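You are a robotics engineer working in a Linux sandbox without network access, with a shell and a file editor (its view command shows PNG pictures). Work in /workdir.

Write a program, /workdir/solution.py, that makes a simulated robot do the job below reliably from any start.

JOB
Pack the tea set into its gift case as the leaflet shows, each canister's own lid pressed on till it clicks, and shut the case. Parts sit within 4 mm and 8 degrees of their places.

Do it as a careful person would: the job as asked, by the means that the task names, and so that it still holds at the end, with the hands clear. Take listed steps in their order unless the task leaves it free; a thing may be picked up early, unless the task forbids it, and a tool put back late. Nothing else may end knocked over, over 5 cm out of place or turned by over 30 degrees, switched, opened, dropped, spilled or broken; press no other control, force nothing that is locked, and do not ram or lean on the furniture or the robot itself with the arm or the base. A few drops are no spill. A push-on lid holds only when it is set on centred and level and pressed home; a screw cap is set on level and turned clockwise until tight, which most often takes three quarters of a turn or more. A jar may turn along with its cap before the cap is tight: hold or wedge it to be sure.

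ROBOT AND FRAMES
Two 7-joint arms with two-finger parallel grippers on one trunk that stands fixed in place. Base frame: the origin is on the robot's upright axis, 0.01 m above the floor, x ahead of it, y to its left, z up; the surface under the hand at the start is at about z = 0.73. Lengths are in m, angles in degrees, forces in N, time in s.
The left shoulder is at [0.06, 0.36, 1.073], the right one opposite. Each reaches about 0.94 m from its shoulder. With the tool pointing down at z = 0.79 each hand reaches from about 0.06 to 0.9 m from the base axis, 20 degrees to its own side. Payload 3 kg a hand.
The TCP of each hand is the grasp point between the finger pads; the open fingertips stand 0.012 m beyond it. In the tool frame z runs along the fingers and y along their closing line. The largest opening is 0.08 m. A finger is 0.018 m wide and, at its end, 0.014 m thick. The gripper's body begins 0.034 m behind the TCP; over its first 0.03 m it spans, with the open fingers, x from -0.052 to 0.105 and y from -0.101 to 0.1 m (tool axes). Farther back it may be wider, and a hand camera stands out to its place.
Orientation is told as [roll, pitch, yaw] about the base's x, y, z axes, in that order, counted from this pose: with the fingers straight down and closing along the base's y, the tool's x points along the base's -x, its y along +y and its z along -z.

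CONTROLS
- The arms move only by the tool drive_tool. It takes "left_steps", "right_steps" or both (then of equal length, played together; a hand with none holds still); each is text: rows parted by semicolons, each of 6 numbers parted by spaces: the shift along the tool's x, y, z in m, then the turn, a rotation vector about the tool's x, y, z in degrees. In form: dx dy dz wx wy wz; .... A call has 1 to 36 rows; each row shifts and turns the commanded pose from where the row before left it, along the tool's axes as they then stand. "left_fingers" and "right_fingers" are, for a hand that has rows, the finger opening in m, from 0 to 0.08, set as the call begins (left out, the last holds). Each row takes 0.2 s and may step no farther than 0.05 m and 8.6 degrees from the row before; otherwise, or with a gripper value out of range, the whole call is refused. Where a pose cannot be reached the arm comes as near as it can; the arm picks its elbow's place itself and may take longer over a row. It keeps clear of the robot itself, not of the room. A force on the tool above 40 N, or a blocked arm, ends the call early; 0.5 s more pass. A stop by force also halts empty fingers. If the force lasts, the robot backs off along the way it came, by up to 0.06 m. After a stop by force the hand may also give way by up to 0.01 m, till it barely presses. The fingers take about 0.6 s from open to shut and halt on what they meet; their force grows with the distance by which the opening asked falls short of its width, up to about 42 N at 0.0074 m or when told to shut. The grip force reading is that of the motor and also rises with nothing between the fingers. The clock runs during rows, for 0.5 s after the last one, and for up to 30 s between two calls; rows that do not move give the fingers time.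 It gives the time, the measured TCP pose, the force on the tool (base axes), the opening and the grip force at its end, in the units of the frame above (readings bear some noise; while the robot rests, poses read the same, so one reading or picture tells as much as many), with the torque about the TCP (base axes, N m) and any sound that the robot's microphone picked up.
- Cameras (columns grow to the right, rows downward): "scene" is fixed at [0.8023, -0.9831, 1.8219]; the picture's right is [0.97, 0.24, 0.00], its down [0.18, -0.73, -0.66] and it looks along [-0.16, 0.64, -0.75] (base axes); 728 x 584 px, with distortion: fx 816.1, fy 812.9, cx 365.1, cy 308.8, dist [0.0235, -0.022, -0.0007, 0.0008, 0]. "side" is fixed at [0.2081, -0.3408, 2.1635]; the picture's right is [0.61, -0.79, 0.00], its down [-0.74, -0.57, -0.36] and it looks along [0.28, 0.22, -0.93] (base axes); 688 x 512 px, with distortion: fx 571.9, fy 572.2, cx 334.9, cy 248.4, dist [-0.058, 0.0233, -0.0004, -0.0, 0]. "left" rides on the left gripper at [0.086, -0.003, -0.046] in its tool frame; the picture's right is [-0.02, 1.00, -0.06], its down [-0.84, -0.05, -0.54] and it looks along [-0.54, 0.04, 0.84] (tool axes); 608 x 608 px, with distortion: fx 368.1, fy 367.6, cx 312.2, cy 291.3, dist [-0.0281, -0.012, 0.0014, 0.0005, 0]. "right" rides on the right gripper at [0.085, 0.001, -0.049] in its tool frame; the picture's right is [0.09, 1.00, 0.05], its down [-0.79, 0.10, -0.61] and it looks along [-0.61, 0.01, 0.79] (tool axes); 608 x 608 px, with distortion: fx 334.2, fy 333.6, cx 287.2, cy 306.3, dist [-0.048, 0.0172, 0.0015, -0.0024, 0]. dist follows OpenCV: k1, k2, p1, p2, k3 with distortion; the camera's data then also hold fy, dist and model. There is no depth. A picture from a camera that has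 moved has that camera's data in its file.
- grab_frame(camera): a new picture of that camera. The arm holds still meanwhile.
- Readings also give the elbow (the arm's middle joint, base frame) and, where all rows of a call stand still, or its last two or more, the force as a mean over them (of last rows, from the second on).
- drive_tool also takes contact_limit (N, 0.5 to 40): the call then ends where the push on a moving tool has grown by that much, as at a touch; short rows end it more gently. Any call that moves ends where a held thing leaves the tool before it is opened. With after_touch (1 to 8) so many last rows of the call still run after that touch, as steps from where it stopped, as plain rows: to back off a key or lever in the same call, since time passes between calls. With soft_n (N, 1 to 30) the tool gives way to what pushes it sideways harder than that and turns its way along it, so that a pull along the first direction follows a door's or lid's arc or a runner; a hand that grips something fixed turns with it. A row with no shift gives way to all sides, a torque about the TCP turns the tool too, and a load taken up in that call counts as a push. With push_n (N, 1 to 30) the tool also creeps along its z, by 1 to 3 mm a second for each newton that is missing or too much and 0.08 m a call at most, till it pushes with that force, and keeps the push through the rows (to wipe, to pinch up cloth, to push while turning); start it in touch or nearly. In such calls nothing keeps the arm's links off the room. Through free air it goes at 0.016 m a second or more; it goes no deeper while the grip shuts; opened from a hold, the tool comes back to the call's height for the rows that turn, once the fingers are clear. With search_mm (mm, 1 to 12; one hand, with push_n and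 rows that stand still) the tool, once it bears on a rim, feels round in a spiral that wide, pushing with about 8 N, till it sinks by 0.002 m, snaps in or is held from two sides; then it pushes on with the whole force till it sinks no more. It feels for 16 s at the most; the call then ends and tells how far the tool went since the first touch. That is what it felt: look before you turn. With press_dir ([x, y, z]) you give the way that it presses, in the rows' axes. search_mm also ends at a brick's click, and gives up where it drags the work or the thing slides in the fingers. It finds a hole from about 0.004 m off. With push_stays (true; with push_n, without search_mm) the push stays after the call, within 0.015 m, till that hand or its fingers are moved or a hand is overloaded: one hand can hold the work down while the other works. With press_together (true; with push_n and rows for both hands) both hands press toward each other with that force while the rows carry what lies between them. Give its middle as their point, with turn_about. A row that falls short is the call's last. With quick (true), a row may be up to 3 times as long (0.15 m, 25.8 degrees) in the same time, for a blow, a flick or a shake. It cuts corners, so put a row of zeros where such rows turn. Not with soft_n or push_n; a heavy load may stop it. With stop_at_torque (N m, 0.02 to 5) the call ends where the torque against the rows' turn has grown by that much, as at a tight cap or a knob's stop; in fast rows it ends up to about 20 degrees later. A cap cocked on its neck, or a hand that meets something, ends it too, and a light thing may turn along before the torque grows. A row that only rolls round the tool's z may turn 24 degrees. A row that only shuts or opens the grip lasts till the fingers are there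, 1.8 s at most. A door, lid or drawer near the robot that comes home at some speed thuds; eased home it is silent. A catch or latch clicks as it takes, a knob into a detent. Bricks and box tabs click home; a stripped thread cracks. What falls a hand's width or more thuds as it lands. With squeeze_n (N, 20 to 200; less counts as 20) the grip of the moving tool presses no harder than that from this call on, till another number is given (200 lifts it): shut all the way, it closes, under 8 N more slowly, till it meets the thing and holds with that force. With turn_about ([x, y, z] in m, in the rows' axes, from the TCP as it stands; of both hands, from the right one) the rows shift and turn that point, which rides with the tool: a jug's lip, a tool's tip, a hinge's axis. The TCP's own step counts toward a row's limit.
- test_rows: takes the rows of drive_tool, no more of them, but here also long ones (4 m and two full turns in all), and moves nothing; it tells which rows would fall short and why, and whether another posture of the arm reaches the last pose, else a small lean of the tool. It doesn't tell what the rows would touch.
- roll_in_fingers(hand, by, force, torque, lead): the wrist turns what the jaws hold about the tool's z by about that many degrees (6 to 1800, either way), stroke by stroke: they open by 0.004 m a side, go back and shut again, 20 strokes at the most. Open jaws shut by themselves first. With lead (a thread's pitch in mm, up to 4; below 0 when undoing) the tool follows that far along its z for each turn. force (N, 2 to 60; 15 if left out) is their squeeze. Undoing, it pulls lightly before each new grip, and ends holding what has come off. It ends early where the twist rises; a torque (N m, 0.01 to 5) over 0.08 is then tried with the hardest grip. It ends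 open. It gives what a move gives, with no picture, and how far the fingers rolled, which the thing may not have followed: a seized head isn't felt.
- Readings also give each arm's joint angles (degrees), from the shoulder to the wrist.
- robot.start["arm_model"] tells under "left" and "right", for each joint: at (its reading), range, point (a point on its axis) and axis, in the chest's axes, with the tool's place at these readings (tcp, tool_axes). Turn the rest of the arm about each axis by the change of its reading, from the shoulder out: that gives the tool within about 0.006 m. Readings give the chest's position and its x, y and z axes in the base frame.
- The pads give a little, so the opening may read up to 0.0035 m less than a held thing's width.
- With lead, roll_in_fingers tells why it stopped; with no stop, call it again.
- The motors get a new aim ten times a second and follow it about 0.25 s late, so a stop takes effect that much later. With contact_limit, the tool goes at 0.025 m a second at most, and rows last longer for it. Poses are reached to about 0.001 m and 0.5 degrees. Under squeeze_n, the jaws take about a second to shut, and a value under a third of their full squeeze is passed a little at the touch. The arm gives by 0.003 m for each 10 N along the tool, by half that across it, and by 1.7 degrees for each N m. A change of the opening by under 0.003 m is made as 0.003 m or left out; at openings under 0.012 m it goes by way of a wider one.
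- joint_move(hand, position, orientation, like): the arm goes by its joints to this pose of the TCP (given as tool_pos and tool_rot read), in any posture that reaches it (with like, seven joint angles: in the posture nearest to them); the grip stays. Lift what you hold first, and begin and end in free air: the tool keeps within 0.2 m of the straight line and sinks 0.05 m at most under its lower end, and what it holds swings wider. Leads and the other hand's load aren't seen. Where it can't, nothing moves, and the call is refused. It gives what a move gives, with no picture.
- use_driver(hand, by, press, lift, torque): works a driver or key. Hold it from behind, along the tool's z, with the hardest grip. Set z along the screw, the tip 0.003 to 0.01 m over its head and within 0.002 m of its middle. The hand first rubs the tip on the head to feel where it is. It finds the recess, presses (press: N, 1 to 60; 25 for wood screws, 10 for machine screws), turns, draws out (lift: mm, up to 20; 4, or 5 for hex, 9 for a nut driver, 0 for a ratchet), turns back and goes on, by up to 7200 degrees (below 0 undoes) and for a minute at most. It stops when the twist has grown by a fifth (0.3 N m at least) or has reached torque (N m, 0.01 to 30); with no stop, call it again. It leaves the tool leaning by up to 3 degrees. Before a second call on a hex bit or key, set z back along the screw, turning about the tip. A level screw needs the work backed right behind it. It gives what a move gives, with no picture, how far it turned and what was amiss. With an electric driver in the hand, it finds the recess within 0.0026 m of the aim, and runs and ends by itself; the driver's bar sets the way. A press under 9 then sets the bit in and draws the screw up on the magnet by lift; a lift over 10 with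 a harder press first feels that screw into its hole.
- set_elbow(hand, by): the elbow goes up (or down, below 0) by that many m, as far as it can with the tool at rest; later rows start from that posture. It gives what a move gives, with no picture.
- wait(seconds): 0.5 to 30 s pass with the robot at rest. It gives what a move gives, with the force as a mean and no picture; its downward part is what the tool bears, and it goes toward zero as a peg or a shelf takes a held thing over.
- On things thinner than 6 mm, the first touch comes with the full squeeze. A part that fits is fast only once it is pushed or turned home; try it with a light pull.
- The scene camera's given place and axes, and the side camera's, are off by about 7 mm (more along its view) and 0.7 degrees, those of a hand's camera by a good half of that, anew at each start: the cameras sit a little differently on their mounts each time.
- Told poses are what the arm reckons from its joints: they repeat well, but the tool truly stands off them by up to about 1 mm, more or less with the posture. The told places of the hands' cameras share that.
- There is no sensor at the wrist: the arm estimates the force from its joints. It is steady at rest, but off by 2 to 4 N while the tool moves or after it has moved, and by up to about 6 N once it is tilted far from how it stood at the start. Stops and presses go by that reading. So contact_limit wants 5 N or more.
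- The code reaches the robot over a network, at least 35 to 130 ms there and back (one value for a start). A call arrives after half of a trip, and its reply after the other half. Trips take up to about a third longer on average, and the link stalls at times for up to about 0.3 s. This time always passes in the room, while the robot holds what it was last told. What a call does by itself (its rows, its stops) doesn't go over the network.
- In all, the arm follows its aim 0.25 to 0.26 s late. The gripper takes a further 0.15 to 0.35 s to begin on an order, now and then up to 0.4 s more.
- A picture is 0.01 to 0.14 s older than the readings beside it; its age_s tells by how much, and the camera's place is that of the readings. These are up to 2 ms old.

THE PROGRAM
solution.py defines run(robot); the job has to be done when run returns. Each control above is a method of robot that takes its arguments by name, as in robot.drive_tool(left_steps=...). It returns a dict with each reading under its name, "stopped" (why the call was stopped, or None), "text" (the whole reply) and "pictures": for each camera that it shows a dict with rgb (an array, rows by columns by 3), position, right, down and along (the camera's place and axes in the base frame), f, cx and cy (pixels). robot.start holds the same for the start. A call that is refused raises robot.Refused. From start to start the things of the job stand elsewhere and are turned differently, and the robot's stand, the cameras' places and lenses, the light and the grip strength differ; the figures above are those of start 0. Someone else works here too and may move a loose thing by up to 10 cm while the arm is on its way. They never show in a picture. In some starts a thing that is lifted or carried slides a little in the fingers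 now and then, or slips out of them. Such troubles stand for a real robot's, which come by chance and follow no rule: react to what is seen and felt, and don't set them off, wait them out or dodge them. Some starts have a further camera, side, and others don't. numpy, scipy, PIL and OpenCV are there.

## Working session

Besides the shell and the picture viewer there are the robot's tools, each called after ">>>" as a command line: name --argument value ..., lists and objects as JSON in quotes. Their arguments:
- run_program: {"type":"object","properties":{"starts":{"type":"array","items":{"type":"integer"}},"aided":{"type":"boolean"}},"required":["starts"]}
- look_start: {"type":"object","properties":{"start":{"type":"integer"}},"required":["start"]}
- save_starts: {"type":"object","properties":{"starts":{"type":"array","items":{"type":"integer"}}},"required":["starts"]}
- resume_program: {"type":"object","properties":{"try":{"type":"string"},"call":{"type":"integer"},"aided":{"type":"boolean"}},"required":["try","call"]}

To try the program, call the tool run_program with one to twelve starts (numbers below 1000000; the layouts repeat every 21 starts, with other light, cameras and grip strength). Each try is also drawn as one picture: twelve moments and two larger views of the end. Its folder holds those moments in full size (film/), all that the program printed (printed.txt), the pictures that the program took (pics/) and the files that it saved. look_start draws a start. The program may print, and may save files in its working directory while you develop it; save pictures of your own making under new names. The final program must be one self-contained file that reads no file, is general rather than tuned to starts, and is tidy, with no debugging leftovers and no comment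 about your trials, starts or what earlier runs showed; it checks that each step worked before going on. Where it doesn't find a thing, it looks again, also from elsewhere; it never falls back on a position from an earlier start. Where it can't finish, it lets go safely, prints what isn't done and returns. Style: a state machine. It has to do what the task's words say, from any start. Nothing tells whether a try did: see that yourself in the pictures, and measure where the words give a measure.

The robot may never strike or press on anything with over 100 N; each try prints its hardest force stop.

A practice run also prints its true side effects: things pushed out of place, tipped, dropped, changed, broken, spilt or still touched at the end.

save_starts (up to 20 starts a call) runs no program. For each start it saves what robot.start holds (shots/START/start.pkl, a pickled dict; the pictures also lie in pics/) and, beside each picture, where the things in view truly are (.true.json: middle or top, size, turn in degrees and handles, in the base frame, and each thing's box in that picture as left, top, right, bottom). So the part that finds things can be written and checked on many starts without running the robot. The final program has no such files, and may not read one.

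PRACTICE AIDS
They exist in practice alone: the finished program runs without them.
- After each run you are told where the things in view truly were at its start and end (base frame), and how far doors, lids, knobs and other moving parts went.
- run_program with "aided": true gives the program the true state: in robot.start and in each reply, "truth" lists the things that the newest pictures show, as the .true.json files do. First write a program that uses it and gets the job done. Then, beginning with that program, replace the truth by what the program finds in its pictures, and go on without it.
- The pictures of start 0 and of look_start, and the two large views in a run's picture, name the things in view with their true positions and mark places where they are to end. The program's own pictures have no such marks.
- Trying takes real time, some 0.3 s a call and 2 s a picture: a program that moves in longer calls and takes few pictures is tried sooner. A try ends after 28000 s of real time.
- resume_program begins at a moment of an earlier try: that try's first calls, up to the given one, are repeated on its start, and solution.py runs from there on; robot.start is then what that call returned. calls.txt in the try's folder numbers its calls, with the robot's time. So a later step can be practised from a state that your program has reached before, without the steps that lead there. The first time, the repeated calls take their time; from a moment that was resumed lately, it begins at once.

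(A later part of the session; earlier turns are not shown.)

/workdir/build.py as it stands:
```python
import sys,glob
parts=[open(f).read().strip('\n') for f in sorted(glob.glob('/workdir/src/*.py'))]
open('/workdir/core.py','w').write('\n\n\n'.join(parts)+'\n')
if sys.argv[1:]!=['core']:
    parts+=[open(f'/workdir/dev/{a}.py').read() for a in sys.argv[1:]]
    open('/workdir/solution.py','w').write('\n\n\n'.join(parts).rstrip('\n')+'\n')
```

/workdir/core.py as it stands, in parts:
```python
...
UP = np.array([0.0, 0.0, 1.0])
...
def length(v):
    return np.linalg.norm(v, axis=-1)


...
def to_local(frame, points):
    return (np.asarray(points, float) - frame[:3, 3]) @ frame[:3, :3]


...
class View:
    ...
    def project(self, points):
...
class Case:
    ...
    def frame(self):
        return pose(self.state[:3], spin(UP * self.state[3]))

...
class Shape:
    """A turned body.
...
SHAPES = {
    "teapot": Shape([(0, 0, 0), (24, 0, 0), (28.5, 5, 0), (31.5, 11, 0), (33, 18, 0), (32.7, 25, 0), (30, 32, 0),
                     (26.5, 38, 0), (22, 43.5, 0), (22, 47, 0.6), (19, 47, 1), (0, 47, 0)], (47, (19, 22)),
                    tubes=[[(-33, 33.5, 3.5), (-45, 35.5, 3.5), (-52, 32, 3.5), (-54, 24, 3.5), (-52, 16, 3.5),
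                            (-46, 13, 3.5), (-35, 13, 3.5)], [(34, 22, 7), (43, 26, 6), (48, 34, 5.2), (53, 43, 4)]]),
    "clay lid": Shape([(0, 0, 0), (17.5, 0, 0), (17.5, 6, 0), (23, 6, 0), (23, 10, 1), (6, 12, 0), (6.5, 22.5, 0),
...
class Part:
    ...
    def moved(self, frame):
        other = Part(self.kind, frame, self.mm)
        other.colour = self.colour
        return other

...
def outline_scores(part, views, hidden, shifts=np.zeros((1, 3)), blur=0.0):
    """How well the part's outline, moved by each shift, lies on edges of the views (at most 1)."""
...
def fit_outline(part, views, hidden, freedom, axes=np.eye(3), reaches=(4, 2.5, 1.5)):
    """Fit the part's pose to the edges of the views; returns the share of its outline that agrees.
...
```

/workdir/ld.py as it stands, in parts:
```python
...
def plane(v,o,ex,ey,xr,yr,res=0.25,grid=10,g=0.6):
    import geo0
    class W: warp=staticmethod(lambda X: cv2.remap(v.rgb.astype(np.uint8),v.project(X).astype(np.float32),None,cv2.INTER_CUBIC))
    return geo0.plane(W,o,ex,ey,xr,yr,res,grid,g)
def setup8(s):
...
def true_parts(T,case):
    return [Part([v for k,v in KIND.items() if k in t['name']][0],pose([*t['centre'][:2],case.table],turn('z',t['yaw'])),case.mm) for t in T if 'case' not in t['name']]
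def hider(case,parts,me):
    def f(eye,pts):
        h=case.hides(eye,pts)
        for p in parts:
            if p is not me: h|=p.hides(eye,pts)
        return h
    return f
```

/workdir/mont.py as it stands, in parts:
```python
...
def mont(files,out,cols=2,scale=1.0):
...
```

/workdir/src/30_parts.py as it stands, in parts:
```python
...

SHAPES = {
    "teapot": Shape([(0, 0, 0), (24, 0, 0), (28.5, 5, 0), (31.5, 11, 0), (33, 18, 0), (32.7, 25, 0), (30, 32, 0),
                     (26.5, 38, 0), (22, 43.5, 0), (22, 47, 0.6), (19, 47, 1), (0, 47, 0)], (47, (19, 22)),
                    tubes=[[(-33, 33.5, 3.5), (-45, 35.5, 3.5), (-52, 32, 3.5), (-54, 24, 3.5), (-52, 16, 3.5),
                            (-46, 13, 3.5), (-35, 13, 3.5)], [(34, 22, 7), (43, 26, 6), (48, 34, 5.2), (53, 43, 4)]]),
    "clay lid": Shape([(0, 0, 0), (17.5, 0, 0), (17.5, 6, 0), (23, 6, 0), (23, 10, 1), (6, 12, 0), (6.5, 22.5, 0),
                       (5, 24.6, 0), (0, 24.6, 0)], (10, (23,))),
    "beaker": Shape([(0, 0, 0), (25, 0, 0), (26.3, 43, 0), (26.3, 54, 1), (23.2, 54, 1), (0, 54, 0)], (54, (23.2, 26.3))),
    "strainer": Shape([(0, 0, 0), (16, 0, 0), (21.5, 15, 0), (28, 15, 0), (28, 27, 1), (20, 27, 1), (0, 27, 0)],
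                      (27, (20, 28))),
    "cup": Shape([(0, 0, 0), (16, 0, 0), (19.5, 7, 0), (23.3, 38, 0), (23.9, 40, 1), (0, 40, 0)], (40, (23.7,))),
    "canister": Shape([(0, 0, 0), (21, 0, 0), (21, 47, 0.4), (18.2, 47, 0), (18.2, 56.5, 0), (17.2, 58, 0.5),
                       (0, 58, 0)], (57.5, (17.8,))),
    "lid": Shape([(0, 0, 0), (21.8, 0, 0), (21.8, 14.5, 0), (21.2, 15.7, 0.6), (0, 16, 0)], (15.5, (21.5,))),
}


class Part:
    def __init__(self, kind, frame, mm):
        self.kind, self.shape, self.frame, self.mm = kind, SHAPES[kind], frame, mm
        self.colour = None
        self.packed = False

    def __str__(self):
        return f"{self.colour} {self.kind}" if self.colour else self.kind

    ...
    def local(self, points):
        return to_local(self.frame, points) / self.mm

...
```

```bash
cd /workdir && cat src/50_arm.py src/60_hand.py; cat ld.py tr.py prof2.py dev/rec.py dev/collect.py
```

```text
# ---------------------------------------------------------------- the arms

class Arm:
    """Kinematics of one arm, for many joint vectors at once (radians)."""

    def __init__(self, model, chest):
        self.reference = np.radians(model["at"])
        self.low, self.high = np.radians(model["range"]).T
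        self.points = to_world(chest, model["point"])
        self.axes = unit(np.array(model["axis"]) @ chest[:3, :3].T)
        self.tool = chest @ pose(model["tcp"], Rotation.from_matrix(np.array(model["tool_axes"]).T).as_matrix())
        self.shoulder = self.points[0]
        self.cross = np.array([np.cross(np.eye(3), axis) for axis in self.axes])
        self.balls = self._link_balls()

    def _link_balls(self):
        """Spheres (link, centre, radius) that cover the arm from the upper arm to the wrist."""
        shoulder, upper, elbow, wrist = self.points[[1, 2, 3, 4]]
        inward = [axis * -np.sign(axis[1] * shoulder[1]) for axis in self.axes]
        fore = self.axes[4] * np.sign(self.axes[4] @ (wrist - elbow))
        back = -self.tool[:3, 2]
        balls = [(1, shoulder + t * (upper - shoulder), 0.065) for t in (0.3, 0.55, 0.8)]
        balls += [(2, elbow + t * inward[3], 0.06) for t in (-0.055, 0.0, 0.055)]
        balls += [(4, wrist - a * fore + b * inward[5], r) for a, b, r in (
            (0.32, 0, 0.06), (0.27, 0, 0.06), (0.22, 0.005, 0.06), (0.18, 0.045, 0.048), (0.14, 0.075, 0.036),
            (0.105, 0.085, 0.034), (0.07, 0.09, 0.036), (0.035, 0.085, 0.044), (0, 0.08, 0.052), (0, 0.04, 0.052))]
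        balls += [(5, wrist + t * inward[5], 0.05) for t in (-0.005, 0.015)]
        balls += [(5, self.tool[:3, 3] + h * back, 0.047) for h in (0.135, 0.165, 0.195, 0.225, 0.255)]
        return balls

    def forward(self, joints):
        """Tool poses, and the motion of every link from the reference posture."""
        links, frame = [], np.eye(4)
        for k, angle in enumerate((joints - self.reference).T):
            sin, cos = np.sin(angle)[:, None, None], np.cos(angle)[:, None, None]
            step = np.tile(np.eye(4), (len(joints), 1, 1))
            step[:, :3, :3] += sin * self.cross[k] + (1 - cos) * (self.cross[k] @ self.cross[k])
            step[:, :3, 3] = self.points[k] - step[:, :3, :3] @ self.points[k]
            frame = frame @ step
            links.append(frame)
        return frame @ self.tool, links

    def solve(self, targets, joints, rounds=12):
        """Joint angles for the target poses by least motion from those given, and which were reached."""
        joints = np.array(np.broadcast_to(joints, (len(targets), 7)))
        for remaining in range(rounds, -1, -1):
            tools, links = self.forward(joints)
            error = np.hstack([targets[:, :3, 3] - tools[:, :3, 3],
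                               0.3 * rotvec(targets[:, :3, :3] @ tools[:, :3, :3].transpose(0, 2, 1))])
            if remaining == 0 or np.abs(error).max() < 2e-4:
                break
            columns = []
            for k, link in enumerate(links):
                axis = link[:, :3, :3] @ self.axes[k]
                lever = tools[:, :3, 3] - link[:, :3, :3] @ self.points[k] - link[:, :3, 3]
                columns.append(np.hstack([np.cross(axis, lever), 0.3 * axis]))
            jacobian = np.stack(columns, axis=2)
            square = jacobian @ jacobian.transpose(0, 2, 1) + 2e-4 * np.eye(6)
            step = (jacobian.transpose(0, 2, 1) @ np.linalg.solve(square, error[..., None]))[..., 0]
            joints += step / np.maximum(1, np.abs(step).max(axis=1, keepdims=True) / 0.5)
        return joints, (length(error) < 1.5 * MM) & (self.slack(joints) > 0)

    def slack(self, joints):
        """Degrees left to the nearest joint limit or to a stretched elbow."""
        to_limit = np.degrees(np.minimum(joints - self.low, self.high - joints).min(axis=1)) - 3
        return np.minimum(to_limit, np.degrees(joints[:, 3]) - 36)

    def natural(self, targets):
        """Like solve, from a posture with the elbow up and the arm turned toward each target."""
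        offset = targets[:, :3, 3] - 0.2 * targets[:, :3, 2] - self.shoulder
        bearing = np.arctan2(offset[:, 1], offset[:, 0])
        yaw = np.arctan2(-targets[:, 0, 1], targets[:, 1, 1])
        stretch = np.clip((length(offset[:, :2]) - 0.42) / 0.2, -1, 1.7)[:, None]
        joints = np.radians([0, -5, 0, 140, 0, 45, 0] + stretch * [0, 30, 0, -40, 0, 8, 0])
        joints[:, 0] = bearing * self.axes[0, 2]
        middle = (self.low[6] + self.high[6]) / 2
        joints[:, 6] = middle + np.radians(wrap(np.degrees((yaw - bearing) * self.axes[6, 2] - middle)))
        joints = self.solve(targets, joints)[0]
        joints[:, 6] = middle + np.radians(wrap(np.degrees(joints[:, 6] - middle)))
        return self.solve(targets, joints, 0)

    def spheres(self, joints):
        links = self.forward(joints)[1]
        centres = [links[link][:, :3, :3] @ centre + links[link][:, :3, 3] for link, centre, _ in self.balls]
        return np.stack(centres, axis=1), np.array([radius for _, _, radius in self.balls])


def gripper_spheres(opening, mount):
    """Spheres (centres in the tool frame, radii) of the gripper's body, and of its fingers."""
    body = [(0, y, z, r) for y in np.linspace(-84, 84, 11) for z, r in ((-53, 20), (-80, 24))]
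    body += [(0, y, -118, 31) for y in (-70, -35, 0, 35, 70)]
    body += [(x, y, -43, 9) for x in (-10, 10) for y in (-94, -78, -62, -46, 46, 62, 78, 94)]
    body += [(-41, y, z, 14) for y in (-8, 8) for z in (-55, -73)]
    lens = (mount.told[:3, 3] - 0.016 * mount.told[:3, 2]) / MM
    body += [(*lens, 22)] + [(*(lens + t * ((30, 0, -93) - lens)), 9) for t in (0.4, 0.6, 0.8)]
    half = opening / 2 / MM
    fingers = [(x, side * (half + y), z, 7.5) for side in (1, -1) for x in (-3.5, 3.5)
               for y, z in ((8, 5.5), (8, -3), (13, -13), (19, -23), (19, -31))]
    return [(table[:, :3], table[:, 3]) for table in (np.array(body) * MM, np.array(fingers) * MM)]
# ---------------------------------------------------------------- moving

class Link:
    """The robot, and its latest readings."""

    def __init__(self, robot):
        self.robot = robot
        self.readings = robot.start

    def call(self, control, **arguments):
        self.readings = getattr(self.robot, control)(**arguments)
        return self.readings


class Hand:
    """One arm with its gripper and camera."""

    def __init__(self, link, name):
        self.link, self.name = link, name
        start = link.readings
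        chest = pose(start["chest position"], np.array(start["chest axes"]).T)
        self.arm = Arm(start["arm_model"][name], chest)
        self.aim = self.tool
        self.mount = Mount(self._picture(), self.tool)

    def _reading(self, key):
        return np.array(self.link.readings[f"{self.name}_{key}"], float)

    def _picture(self):
        return self.link.robot.grab_frame(camera=self.name)["pictures"][self.name]

    @property
    def tool(self):
        roll, pitch, yaw = self._reading("tool_rot")
        return tool_pose(self._reading("tool_pos"), yaw, pitch, roll)

    @property
    def joints(self):
        return np.radians(self._reading("joint angles"))

    @property
    def opening(self):
        return float(self._reading("opening"))

    @property
    def force(self):
        return self._reading("ft_force")

    def look(self):
        return View(self._picture(), self.mount, self.opening)

    def follow(self, waypoints, step=0.045, fingers=None, rest=0, **options):
        """Drive through the poses and rest for so many rows; returns why it was stopped, or None."""
        poses = [self.aim]
        for waypoint in waypoints:
            poses += between(poses[-1], waypoint, step, 8.0)
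        poses += poses[-1:] * rest
        if fingers is not None:
            options[f"{self.name}_fingers"] = float(np.clip(fingers, 0, 0.08))
        for first in range(0, len(poses) - 1, 36):
            batch = poses[first:first + 37]
            moves = [np.linalg.inv(a) @ b for a, b in zip(batch, batch[1:])]
            rows = [" ".join(f"{v:.6f}" for v in (*move[:3, 3], *np.degrees(rotvec(move[:3, :3])))) for move in moves]
            stopped = self.link.call("drive_tool", **{f"{self.name}_steps": "; ".join(rows)}, **options)["stopped"]
            distance, angle = gap(batch[-1], self.tool)
            if stopped or distance > 0.004 or angle > 1.5:
                self.aim = self.tool
                return stopped or "fell short"
            self.aim = batch[-1]
        return None

    def swing(self, target, joints):
        """Go to a pose by the joints, in the posture given."""
        roll_pitch_yaw = Rotation.from_matrix(target[:3, :3] @ TOOL_DOWN).as_euler("xyz", degrees=True)
        stopped = self.link.call("joint_move", hand=self.name, position=target[:3, 3].tolist(),
                                 orientation=roll_pitch_yaw.tolist(), like=np.degrees(joints).tolist())["stopped"]
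        self.aim = self.tool
        return stopped
import glob,pickle,cv2,numpy as np,os
from core import *
from mont import mont
import tr
np.set_printoptions(precision=4,suppress=True,linewidth=170)
def load(d):
    d='/workdir/runs/'+d; log=pickle.load(open(d+'/log.pkl','rb'))
    fs=sorted([f for f in glob.glob(d+'/pics/*.png') if not os.path.basename(f).startswith('000_')],key=lambda f:int(os.path.basename(f).split('_')[0]))
    k=0
    for name,kw,r in log[1:]:
        if name=='grab_frame':
            if k<len(fs): r['pictures'][kw['camera']]['file']=fs[k]
            k+=1
    return log
def pic(p): return dict(p,rgb=cv2.imread(p['file'])[...,::-1])
def views(d,only=None):
    log=load(d); out={}; M={}; last=log[0][2]
    for n,(name,kw,r) in enumerate(log):
        if name=='grab_frame':
            c=kw['camera']
            if c not in('left','right'): continue
            p=r['pictures'][c]
            if c not in M:
                a=last[c+'_tool_rot']; M[c]=Mount(p,tool_pose(last[c+'_tool_pos'],*a[::-1])); M[c].name=c
            elif only is None or n in only: out[n]=View(pic(p),M[c],last[c+'_opening'])
        elif isinstance(r,dict) and 'time' in r: last=r
    return out,M,log
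def show(a,g=0.7): return np.ascontiguousarray((255*(np.clip(a[...,::-1],0,255)/255.)**g).astype(np.uint8))
def plane(v,o,ex,ey,xr,yr,res=0.25,grid=10,g=0.6):
    import geo0
    class W: warp=staticmethod(lambda X: cv2.remap(v.rgb.astype(np.uint8),v.project(X).astype(np.float32),None,cv2.INTER_CUBIC))
    return geo0.plane(W,o,ex,ey,xr,yr,res,grid,g)
def setup8(s):
    d=f'008_start{s}'; V,M,log=views(d)
    cl={int(l.split()[1]):(' '.join(l.split()[2:-1]),int(l.split()[-1])) for l in open(f'runs/{d}/out.txt') if l.startswith('closeup')}
    cal=[v for n,v in V.items() if n not in cl]
    f=f'runs/{d}/cal.pkl'
    if not os.path.exists(f):
        import time; t=time.time()
        case=find_case(cal[:12],TABLE_GUESS+0.026); case.lid_angle=102
        a=calibrate(case,cal); case.lid_angle,sc=measure_lid(case,cal,np.arange(85,120,.25))
        print(s,len(cal),a,case.state,case.yaw,case.table,case.lid_angle,sc,[m.correction*1e3 for m in M.values()],time.time()-t,log[0][2]['truth'][0])
        pickle.dump((case.state,case.lid_angle,{k:m.correction for k,m in M.items()}),open(f,'wb'))
    st,la,C=pickle.load(open(f,'rb')); case=Case([0,0,0],0); case.state=st; case.lid_angle=la
    for k in M: M[k].correction=C[k]
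    for v in V.values(): v.adjust(v.mount.correction)
    return case,V,cal,cl,log[0][2]['truth']
def overlay(p,v,hid,size=290,g=0.55,text=None):
    pts,_,w,_=p.edges(v,hid); al=v.project(p.at(p.shape.outline(p.local(v.eye))[0]))
    c=(al.min(0)+al.max(0))/2; k=size/(np.ptp(al,axis=0).max()*1.25)
    A=np.array([[-k,0,size/2+k*c[0]],[0,-k,size/2+k*c[1]]])
    im=cv2.warpAffine(show(v.rgb,g),A,(size,size),flags=cv2.INTER_CUBIC)
    for u,ww in zip(v.project(pts)@A[:,:2].T+A[:,2],w): cv2.circle(im,tuple(np.round(u*8).astype(int).tolist()),5,(0,255,255) if ww>.65 else (255,0,255),-1,cv2.LINE_AA,3)
    if text: cv2.putText(im,text,(3,14),0,.45,(255,255,255),1)
    return im
KIND={'teapot':'teapot','clay lid':'clay lid','beaker':'beaker','strainer':'strainer','cup':'cup','tea canister':'canister','canister lid':'lid'}
def true_parts(T,case):
    return [Part([v for k,v in KIND.items() if k in t['name']][0],pose([*t['centre'][:2],case.table],turn('z',t['yaw'])),case.mm) for t in T if 'case' not in t['name']]
def hider(case,parts,me):
    def f(eye,pts):
        h=case.hides(eye,pts)
        for p in parts:
            if p is not me: h|=p.hides(eye,pts)
        return h
    return f
import json,glob,pickle,numpy as np
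def truth(i):
    T={}
    for f in sorted(glob.glob(f'/workdir/shots/{i}/pics/*.true.json')):
        for t in json.load(open(f))['things']:
            T[(t['name'],tuple(t['centre']))]=t
    return list(T.values())
def start(i): return pickle.load(open(f'/workdir/shots/{i}/start.pkl','rb'))
import cv2
def G(run,name):
    r=pickle.load(open(glob.glob(f'/workdir/runs/{run:03d}_*')[0]+f'/g_{name}.pkl','rb')); return r
def P(run,name): return list(G(run,name)['pictures'].values())[0]
def bgr(p,g=0.75,flip=True):
    im=(255*(p['rgb'][...,::-1]/255.)**g).astype(np.uint8)
    return np.ascontiguousarray(im[::-1,::-1] if flip else im)
from ld import *
import sys
ims=[]
for s in map(int,sys.argv[1:]):
    case,V,cal,cl,T=setup8(s); parts=true_parts(T,case); names=[t['name'] for t in T[1:]]
    for n,(name,pp) in cl.items():
        v=V[n]; p=min([p for p,m in zip(parts,names) if m==name],key=lambda p:length(v.project(p.foot)-[304,240]))
        hid=hider(case,parts,p); q=p.moved(p.frame)
        slide_to_outline(q,[v],hid,np.eye(3),0.006,0.001)
        a=fit_outline(q,[v],hid,[.003,.003,.0005,0,0,3]); sc=outline_scores(q,[v],hid)[0]
        ims.append(overlay(q,v,hid,text='%.2f %.2f %s'%(a,sc,((q.foot-p.foot)*1e3).round(1))))
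mont(ims[:24],'view/a.png',6)
import pickle as _pk, time as _time, traceback as _tb
class Rec:
    "records every call for offline replay"
    def __init__(s,robot):
        s._r=robot; s.start=robot.start; s.Refused=robot.Refused; s.log=[('start',{},s._slim(robot.start))]; s.n=0
    def _slim(s,r):
        r=dict(r); r['pictures']={k:dict(p,rgb=cv2.imencode('.png',np.asarray(p['rgb']),[cv2.IMWRITE_PNG_COMPRESSION,1])[1] if False else None) for k,p in r.get('pictures',{}).items()}; return r
    def __getattr__(s,name):
        def f(**kw):
            s.n+=1
            try: r=getattr(s._r,name)(**kw)
            except s.Refused as e:
                s.log.append((name,kw,str(e))); raise
            s.log.append((name,kw,s._slim(r))); return r
        return f
    def save(s): _pk.dump(s.log,open('log.pkl','wb'))
_run=run
def run(robot):
    r=Rec(robot)
    try: _run(r)
    except Exception: print(_tb.format_exc()); raise
    finally: r.save()
F=open('out.txt','w'); L=lambda *a: print(*a,file=F,flush=True)
def hop(h,T,z=1.12):
    a=h.aim.copy(); a[2,3]=max(a[2,3],z); b=T.copy(); b[2,3]=max(b[2,3],z)
    q,ok=h.arm.natural(np.array([T,b]))
    if not ok.all(): L('cannot',h.name,T[:3,3]); return False
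    if gap(a,h.aim)[0]>0.002: h.follow([a])
    try: r=h.swing(b,q[1])
    except h.link.robot.Refused as e: L('refused',e); return False
    r=h.follow([T],rest=1)
    if r: L(h.name,r,np.degrees(q[0]).round(),np.degrees(h.joints))
    return True
def run(robot):
    link=Link(robot); H={n:Hand(link,n) for n in('left','right')}
    park={n:tool_pose([0.34,s*0.36,1.2]) for n,s in(('left',1),('right',-1))}
    for n,h in H.items(): hop(h,park[n])
    views=[]
    for n,s in(('left',1),('right',-1)):
        h=H[n]
        for x,y,z,yaw,p in((.40,.30,1.15,0,20),(.52,.40,1.14,80,0),(.68,.32,1.14,0,0),(.82,.31,1.12,-120,12),(.66,.05,1.14,-20,0),(.42,.05,1.15,0,20)):
            if hop(h,tool_pose([x,s*y,z],s*yaw,p)): views.append(h.look())
        hop(h,park[n])
    case=find_case(views,TABLE_GUESS+0.026); L(case.state,case.yaw); case.lid_angle=102
    things=[t for t in robot.start['truth'] if 'case' not in t['name']]
    P=np.array([t['centre'] for t in things])
    def free(h,T):
        q,ok=h.arm.natural(np.array([T,shifted(T,[0,0,max(0,1.12-T[2,3])/2]),shifted(T,[0,0,max(0,1.12-T[2,3])])]))
        if not ok.all(): return False
        c,r=h.arm.spheres(q); tools=h.arm.forward(q)[0]
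        for cc,rr in gripper_spheres(0.08,h.mount):
            c=np.concatenate([c,np.array([to_world(t,cc) for t in tools])],1); r=np.r_[r,rr]
        return (case.lid_distance(c)-r).min()>0.03 and (c[...,0]+r)[c[...,2]-r<0.9].max(initial=0)<0.8
    for n,h in H.items():
        for dy,d,p in((0,0.25,15),(-90,0.3,0),(180,0.42,25),(90,0.3,0)):
            for e in (0,20,-20,40,-40):
                T=h.mount.aimed(case.at([0,-20,0]),d,case.yaw+90+dy+e,p)
                if free(h,T) and hop(h,T): views.append(h.look()); break
        done=set()
        for t in things:
            c=np.array(t['centre'])
            if (c[1]>0.05)!=(n=='left') or t['name'] in done: continue
            done.add(t['name'])
            for d,p,ys in((0.15,-42,range(-150,180,15)),(0.15,0,(0,40,-40,80,-80,130,-130))):
                opts=[]
                for y in ys:
                    T=h.mount.aimed(c,d,y,p); T[2,3]=max(T[2,3],t['foot_top_z'][0]+0.095); eye=to_world(T,h.mount.told[:3,3])
                    oth=P[length(P-c)>0.01]; line=np.linspace(eye,c,6)[:4]
                    sc=min(length(oth[:,None,:2]-line[:,:2]).min(),0.07,case.base_distance(line*[1,1,0]+[0,0,.76]).min()+0.02)
                    if 'teapot' in t['name'] and p: sc+=0.2*abs(np.sin(np.radians(y-t['yaw'])))
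                    opts.append((-sc+abs(y)*1e-5,y,T))
                for sc,y,T in sorted(opts,key=lambda o:o[:2]):
                    if free(h,T) and hop(h,T): h.look(); L('closeup',robot.n,t['name'],p); break
        hop(h,park[n])
```

```bash
cd /workdir && cat mont.py prof.py; rm -f view/*.png; python3 prof2.py 24; ls runs/008_start24 runs/008_start24/film
```

```text
import sys,cv2,numpy as np
def mont(files,out,cols=2,scale=1.0):
    ims=[cv2.imread(f) if isinstance(f,str) else f for f in files]
    h=max(i.shape[0] for i in ims);w=max(i.shape[1] for i in ims)
    rows=(len(ims)+cols-1)//cols
    M=np.zeros((rows*h,cols*w,3),np.uint8)
    for k,i in enumerate(ims):
        M[k//cols*h:k//cols*h+i.shape[0],k%cols*w:k%cols*w+i.shape[1]]=i
    if scale!=1: M=cv2.resize(M,None,fx=scale,fy=scale,interpolation=cv2.INTER_AREA if scale<1 else cv2.INTER_CUBIC)
    cv2.imwrite(out,M)
if __name__=='__main__':
    mont(sys.argv[4:],sys.argv[1],int(sys.argv[2]),float(sys.argv[3]))
from ld import *
case,V,cal,cl,T=setup8(24)
ims=[]
for n in (67,117,125,133,141,149,157,95):
    name=cl[n][0]; v=V[n]
    t=min([t for t in T if t['name']==name],key=lambda t:length(v.project(np.array(t['centre']))-[304,240]))
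    o=np.array([*t['centre'][:2],case.table]); ex=unit(np.cross(o-v.eye,UP)); s=case.state[4]
    if n==67: ex=turn('z',t['yaw'])[:,0]
    d=v.eye-o; print(name,length(d[:2]),d[2],ex@d)
    ims.append(plane(v,o,ex*s,UP*s,(-70,70) if n==67 else (-35,35),(-15,65),0.16,5))
a=np.hstack([ims[0][:,:874],ims[1][:,:437],ims[2][:,:437]]); b=np.hstack([i[:,:437] for i in ims[3:6]+ims[7:]])
cv2.imwrite('view/a.png',np.vstack([a,b]))
runs/008_start24:
cal.pkl
calls.txt
film
film.png
log.pkl
out.txt
pics
printed.txt
solution.py

runs/008_start24/film:
00_0s.png
01_21s.png
02_39s.png
03_59s.png
04_77s.png
05_98s.png
06_112s.png
07_133s.png
08_162s.png
09_194s.png
10_230s.png
11_260s.png
```

View /workdir/view/a.png

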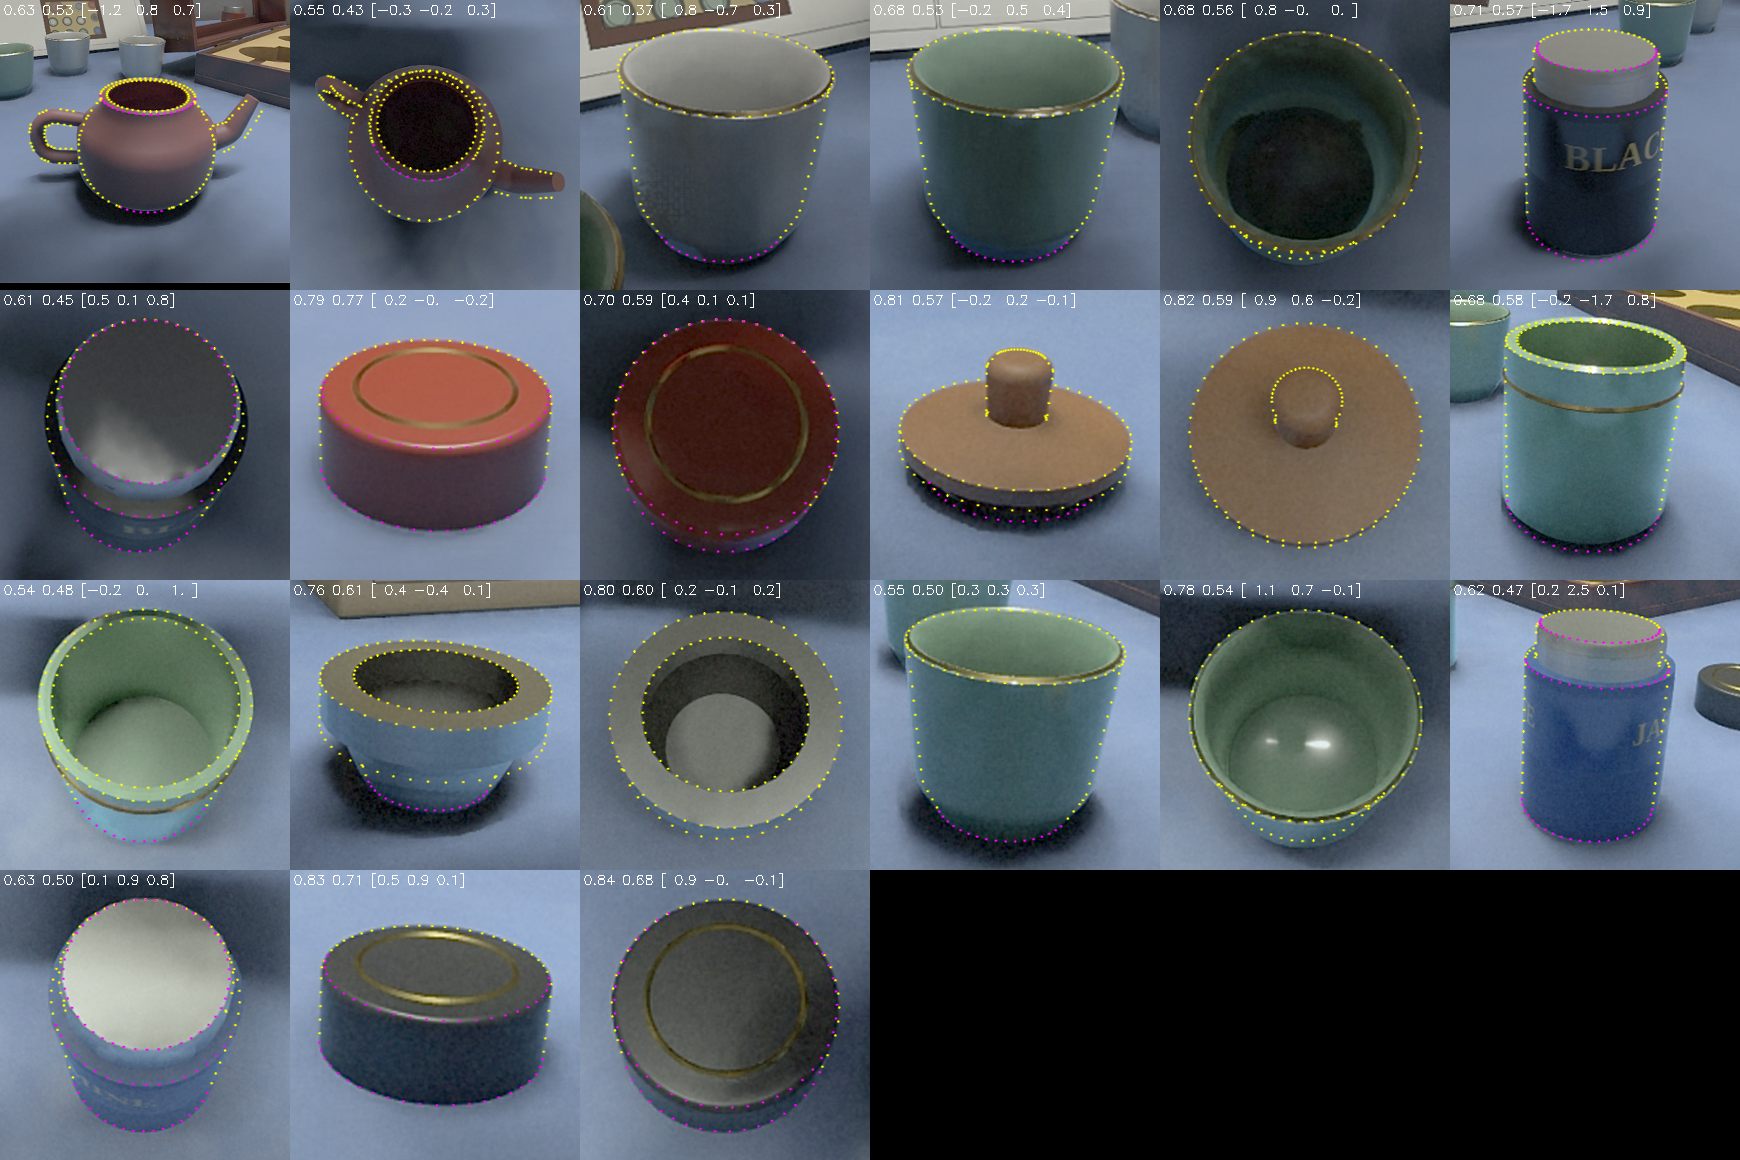

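View /workdir/start0/pics/000_scene.png

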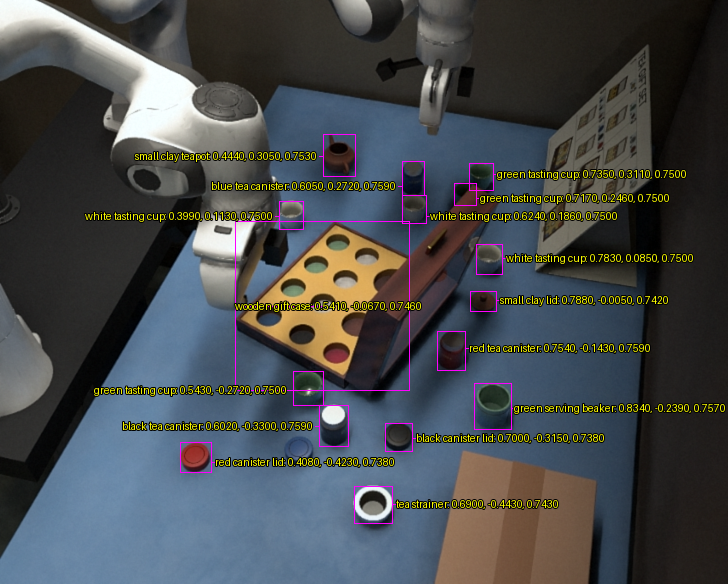

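```bash
cd /workdir && cat > prof3.py <<'E'
from ld import *
import core,sys
data={}
for s in (24,6,33,11):
    case,V,cal,cl,T=setup8(s); parts=true_parts(T,case); names=[t['name'] for t in T[1:]]
    g={}
    for n,(name,pp) in cl.items():
        v=V[n]; p=min([p for p,m in zip(parts,names) if m==name],key=lambda p:length(v.project(p.foot)-[304,240]))
        g.setdefault(p,[]).append(v)
    for p,vs in g.items():
        for v in vs: v.rgb=None
        data.setdefault(p.kind,[]).append((p,vs,hider(case,parts,p)))
    del V,cal
init={'cup':[(0,0,0),(17.5,0,0),(20.8,6,0),(23.3,38,0),(23.9,40,1),(0,40,0)],
'strainer':[(0,0,0),(16,0,0),(22,17,0),(28,17,0),(28,27,1),(20,27,1),(0,27,0)],
'beaker':[(0,0,0),(26,0,0),(26.3,43,0),(26.3,54,1),(23.2,54,1),(0,54,0)],
'canister':[(0,0,0),(21.5,0,0),(21.5,47,.4),(18.2,47,0),(18.2,56.5,0),(17.4,58,.5),(0,58,0)],
'teapot':[(0,0,0),(24,0,0),(28.5,5,0),(31.5,11,0),(33,18,0),(33,25,0),(31,32,0),(27.5,38,0),(22,43.5,0),(22,47,.6),(19,47,1),(0,47,0)]}
for kind,items in data.items():
    prof=np.array(init.get(kind,SHAPES[kind].profile),float)
    def mk(pr): return Shape(pr,SHAPES[kind].top)
    qs=[p.moved(p.frame) for p,_,_ in items]
    def score(pr):
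        sh=mk(pr); t=0
        for q,(p,vs,h) in zip(qs,items):
            q.shape=sh; t+=outline_scores(q,vs,lambda e,x:np.zeros(len(x),bool),blur=0.7)[0]
        return t/len(qs)
    for it in range(3):
        sh=mk(prof)
        for q,(p,vs,h) in zip(qs,items):
            q.shape=sh; q.frame=p.frame; fit_outline(q,vs,h,[.002,.002,.0003,0,0,0],reaches=(5,3,2))
        for k in range(1,len(prof)-1):
            for c in (0,1):
                if c==1 and prof[k,1]==0: continue
                same=(prof[:,1]==prof[k,1]) if c==1 else (np.arange(len(prof))==k)
                best=[]
                for d in (0,-.25,.25,-.6,.6):
                    pr=prof.copy(); pr[same,c]+=d; best.append((score(pr)-0.001*abs(d),d))
                prof[same,c]+=max(best)[1]
    print(kind,len(qs),round(score(prof),3),[(round(a,1),round(b,1)) for a,b,_ in prof.tolist()],np.mean([q.foot-p.foot for q,(p,_,_) in zip(qs,items)],axis=0)*1e3,flush=True)
E
time python3 prof3.py
```

```text
teapot 4 0.475 [(0.0, 0.0), (24.0, 0.0), (29.4, 5.0), (32.5, 10.8), (34.1, 17.4), (33.9, 26.2), (30.5, 31.5), (26.9, 38.0), (21.8, 43.0), (22.2, 47.0), (19.2, 47.0), (0.0, 47.0)] [ 0.0867  0.106  -0.0707]
cup 9 0.479 [(0.0, 0.0), (16.6, 0.0), (20.3, 6.0), (23.6, 38.2), (23.9, 40.0), (0.0, 40.0)] [0.701  0.2694 0.1068]
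canister 8 0.599 [(0.0, 0.0), (21.5, 0.0), (21.8, 47.6), (18.8, 47.6), (18.4, 56.5), (17.4, 57.8), (0.0, 57.8)] [-0.071   0.5182  0.1164]
lid 7 0.621 [(0.0, 0.0), (21.6, 0.0), (21.8, 14.5), (21.4, 15.2), (0.0, 16.0)] [-0.4888  0.5429 -0.0238]
clay lid 4 0.591 [(0.0, 0.0), (16.4, 0.0), (17.5, 6.1), (22.8, 6.1), (23.0, 9.4), (6.0, 12.3), (6.8, 22.8), (4.8, 24.6), (0.0, 24.6)] [-0.0304  0.4126 -0.528 ]
beaker 3 0.575 [(0.0, 0.0), (25.1, 0.0), (26.3, 43.0), (26.8, 54.5), (23.7, 54.5), (0.0, 54.5)] [ 0.0021 -0.0217 -0.0193]
strainer 4 0.594 [(0.0, 0.0), (17.1, 0.0), (23.2, 17.9), (27.6, 17.9), (28.0, 27.0), (20.2, 27.0), (0.0, 27.0)] [-0.8115  0.0662 -0.1668]
real	0m15.334s
user	0m14.778s
sys	0m0.736s
```

```bash
cd /workdir && python3 - <<'E'
import re
s=open('src/30_parts.py').read()
a=s.index('SHAPES = {'); b=s.index('class Part:')
s=s[:a]+'''SHAPES = {
    "teapot": Shape([(0, 0, 0), (24, 0, 0), (29, 5, 0), (32, 11, 0), (33.3, 18, 0), (33.2, 26, 0), (30.5, 32, 0),
                     (27, 38, 0), (22, 43, 0), (22, 47, 0.6), (19.2, 47, 1), (0, 47, 0)], (47, (19.2, 22)),
                    tubes=[[(-33, 33.5, 3.5), (-45, 35.5, 3.5), (-52, 32, 3.5), (-54, 24, 3.5), (-52, 16, 3.5),
                            (-46, 13, 3.5), (-35, 13, 3.5)], [(34, 22, 7), (43, 26, 6), (48, 34, 5.2), (53, 43, 4)]]),
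    "clay lid": Shape([(0, 0, 0), (17.5, 0, 0), (17.5, 6, 0), (23, 6, 0), (23, 9.5, 1), (6, 12, 0), (6.7, 22.5, 0),
                       (4.8, 24.6, 0), (0, 24.6, 0)], (9.5, (23,))),
    "beaker": Shape([(0, 0, 0), (25.5, 0, 0), (26.3, 43, 0), (26.6, 54, 1), (23.5, 54, 1), (0, 54, 0)],
                    (54, (23.5, 26.6))),
    "strainer": Shape([(0, 0, 0), (17, 0, 0), (22.5, 18, 0), (27.8, 18, 0), (28, 27, 1), (20.2, 27, 1), (0, 27, 0)],
                      (27, (20.2, 28))),
    "cup": Shape([(0, 0, 0), (16.8, 0, 0), (20.4, 6, 0), (23.5, 38, 0), (23.9, 40, 1), (0, 40, 0)], (40, (23.7,))),
    "canister": Shape([(0, 0, 0), (21.6, 0, 0), (21.8, 47.5, 0.4), (18.6, 47.5, 0), (18.4, 56.5, 0),
                       (17.4, 58, 0.5), (0, 58, 0)], (57.5, (17.9,))),
    "lid": Shape([(0, 0, 0), (21.7, 0, 0), (21.8, 14.5, 0), (21.3, 15.5, 0.6), (0, 16, 0)], (15.5, (21.5,))),
}


'''+s[b:]
open('src/30_parts.py','w').write(s)
E
python3 build.py core; cat > prof.py <<'E'
from ld import *
ims=[]
for s in (24,6,33,11):
    case,V,cal,cl,T=setup8(s); parts=true_parts(T,case)
    p=[p for p in parts if p.kind=='teapot'][0]; vs=[V[n] for n in cl if 'teapot' in cl[n][0]]
    t=[t for t in T if 'teapot' in t['name']][0]
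    f0=p.frame; fit_outline(p,vs,hider(case,parts,p),[.003,.003,.0003,0,0,0]); print(t['centre'],t['size'],t['yaw'],to_local(f0,p.foot)*1e3,p.local(vs[0].eye))
    sc=case.state[4]
    ims.append(plane(vs[0],p.foot,p.frame[:3,0]*sc,UP*sc,(-70,70),(-10,60),0.16,5)[:430,:870])
mont(ims,'view/a.png',2)
E
rm -f view/*; python3 prof.py
```

```text
[0.573, 0.443, 0.769] [0.118, 0.068, 0.048] -116.0 [ 0.0558 -0.0468  0.1069] [ -14.4893 -125.3861   98.2448]
[0.429, 0.246, 0.772] [0.115, 0.066, 0.047] -159.0 [-0.0672 -0.2558  0.2439] [ -15.6679 -135.1627   79.9714]
[0.49, 0.203, 0.758] [0.11, 0.063, 0.045] 25.0 [ 0.3329  0.0957 -0.1649] [-20.8698 139.3731  91.889 ]
[0.583, 0.783, 0.772] [0.117, 0.067, 0.048] -94.0 [ 0.2732  0.1979 -0.0143] [   9.376  -134.9285   78.2077]
```

View /workdir/view/a.png

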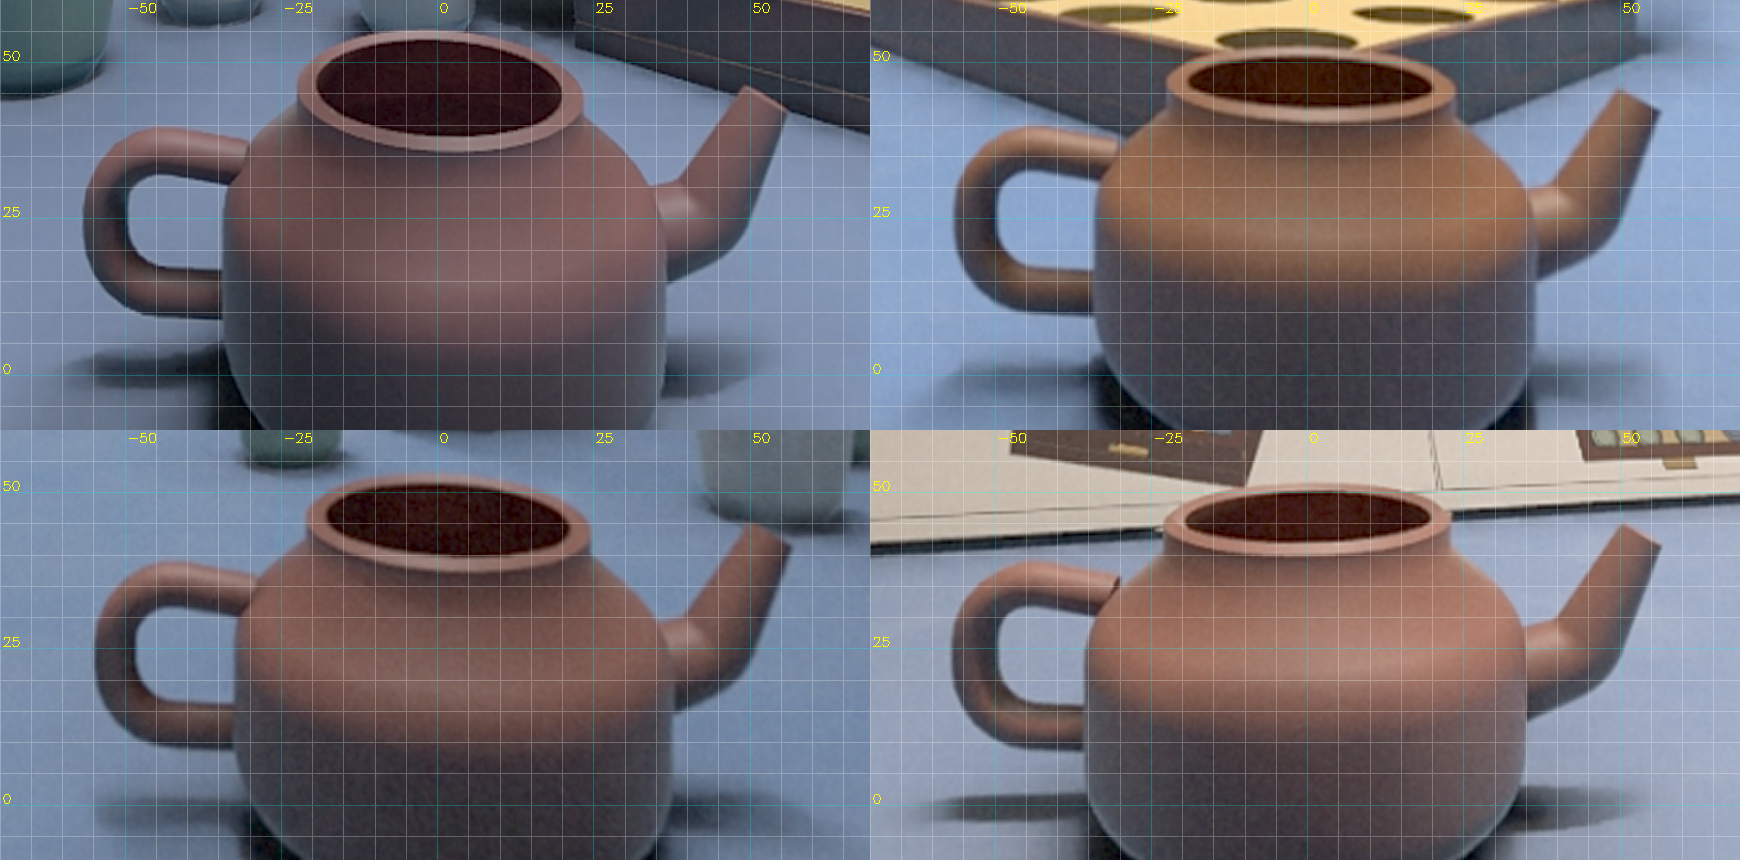

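```bash
cd /workdir && python3 - <<'E'
s=open('src/30_parts.py').read()
a=s.index('                    tubes=[['); b=s.index('    "clay lid": Shape')
s=s[:a]+'''                    tubes=[[(-33, 33.5, 3.4), (-44, 36, 3.4), (-52.5, 32.7, 3.4), (-55.2, 24, 3.4),
                            (-52.7, 15.7, 3.4), (-46, 12.5, 3.4), (-35, 12.5, 3.4)],
                           [(36, 22, 6.5), (43.3, 25.5, 6), (47.9, 34.5, 4.8), (52.5, 43.5, 3.6)]]),
'''+s[b:]
open('src/30_parts.py','w').write(s)
E
python3 build.py core; rm -f view/*; python3 - <<'E'
import glob,cv2,numpy as np
from mont import mont
ims=[]
for s in (1,12,4):
    fs=sorted(glob.glob(f'runs/005_start{s}/pics/*left.png')); print(fs[-1])
    ims.append(np.ascontiguousarray((255*(cv2.imread(fs[-1])/255.)**.7).astype(np.uint8)[::-1,::-1][:330]))
mont(ims,'view/a.png',2,1.4)
E
```

```text
runs/005_start1/pics/045_left.png
runs/005_start12/pics/035_left.png
runs/005_start4/pics/040_left.png
```

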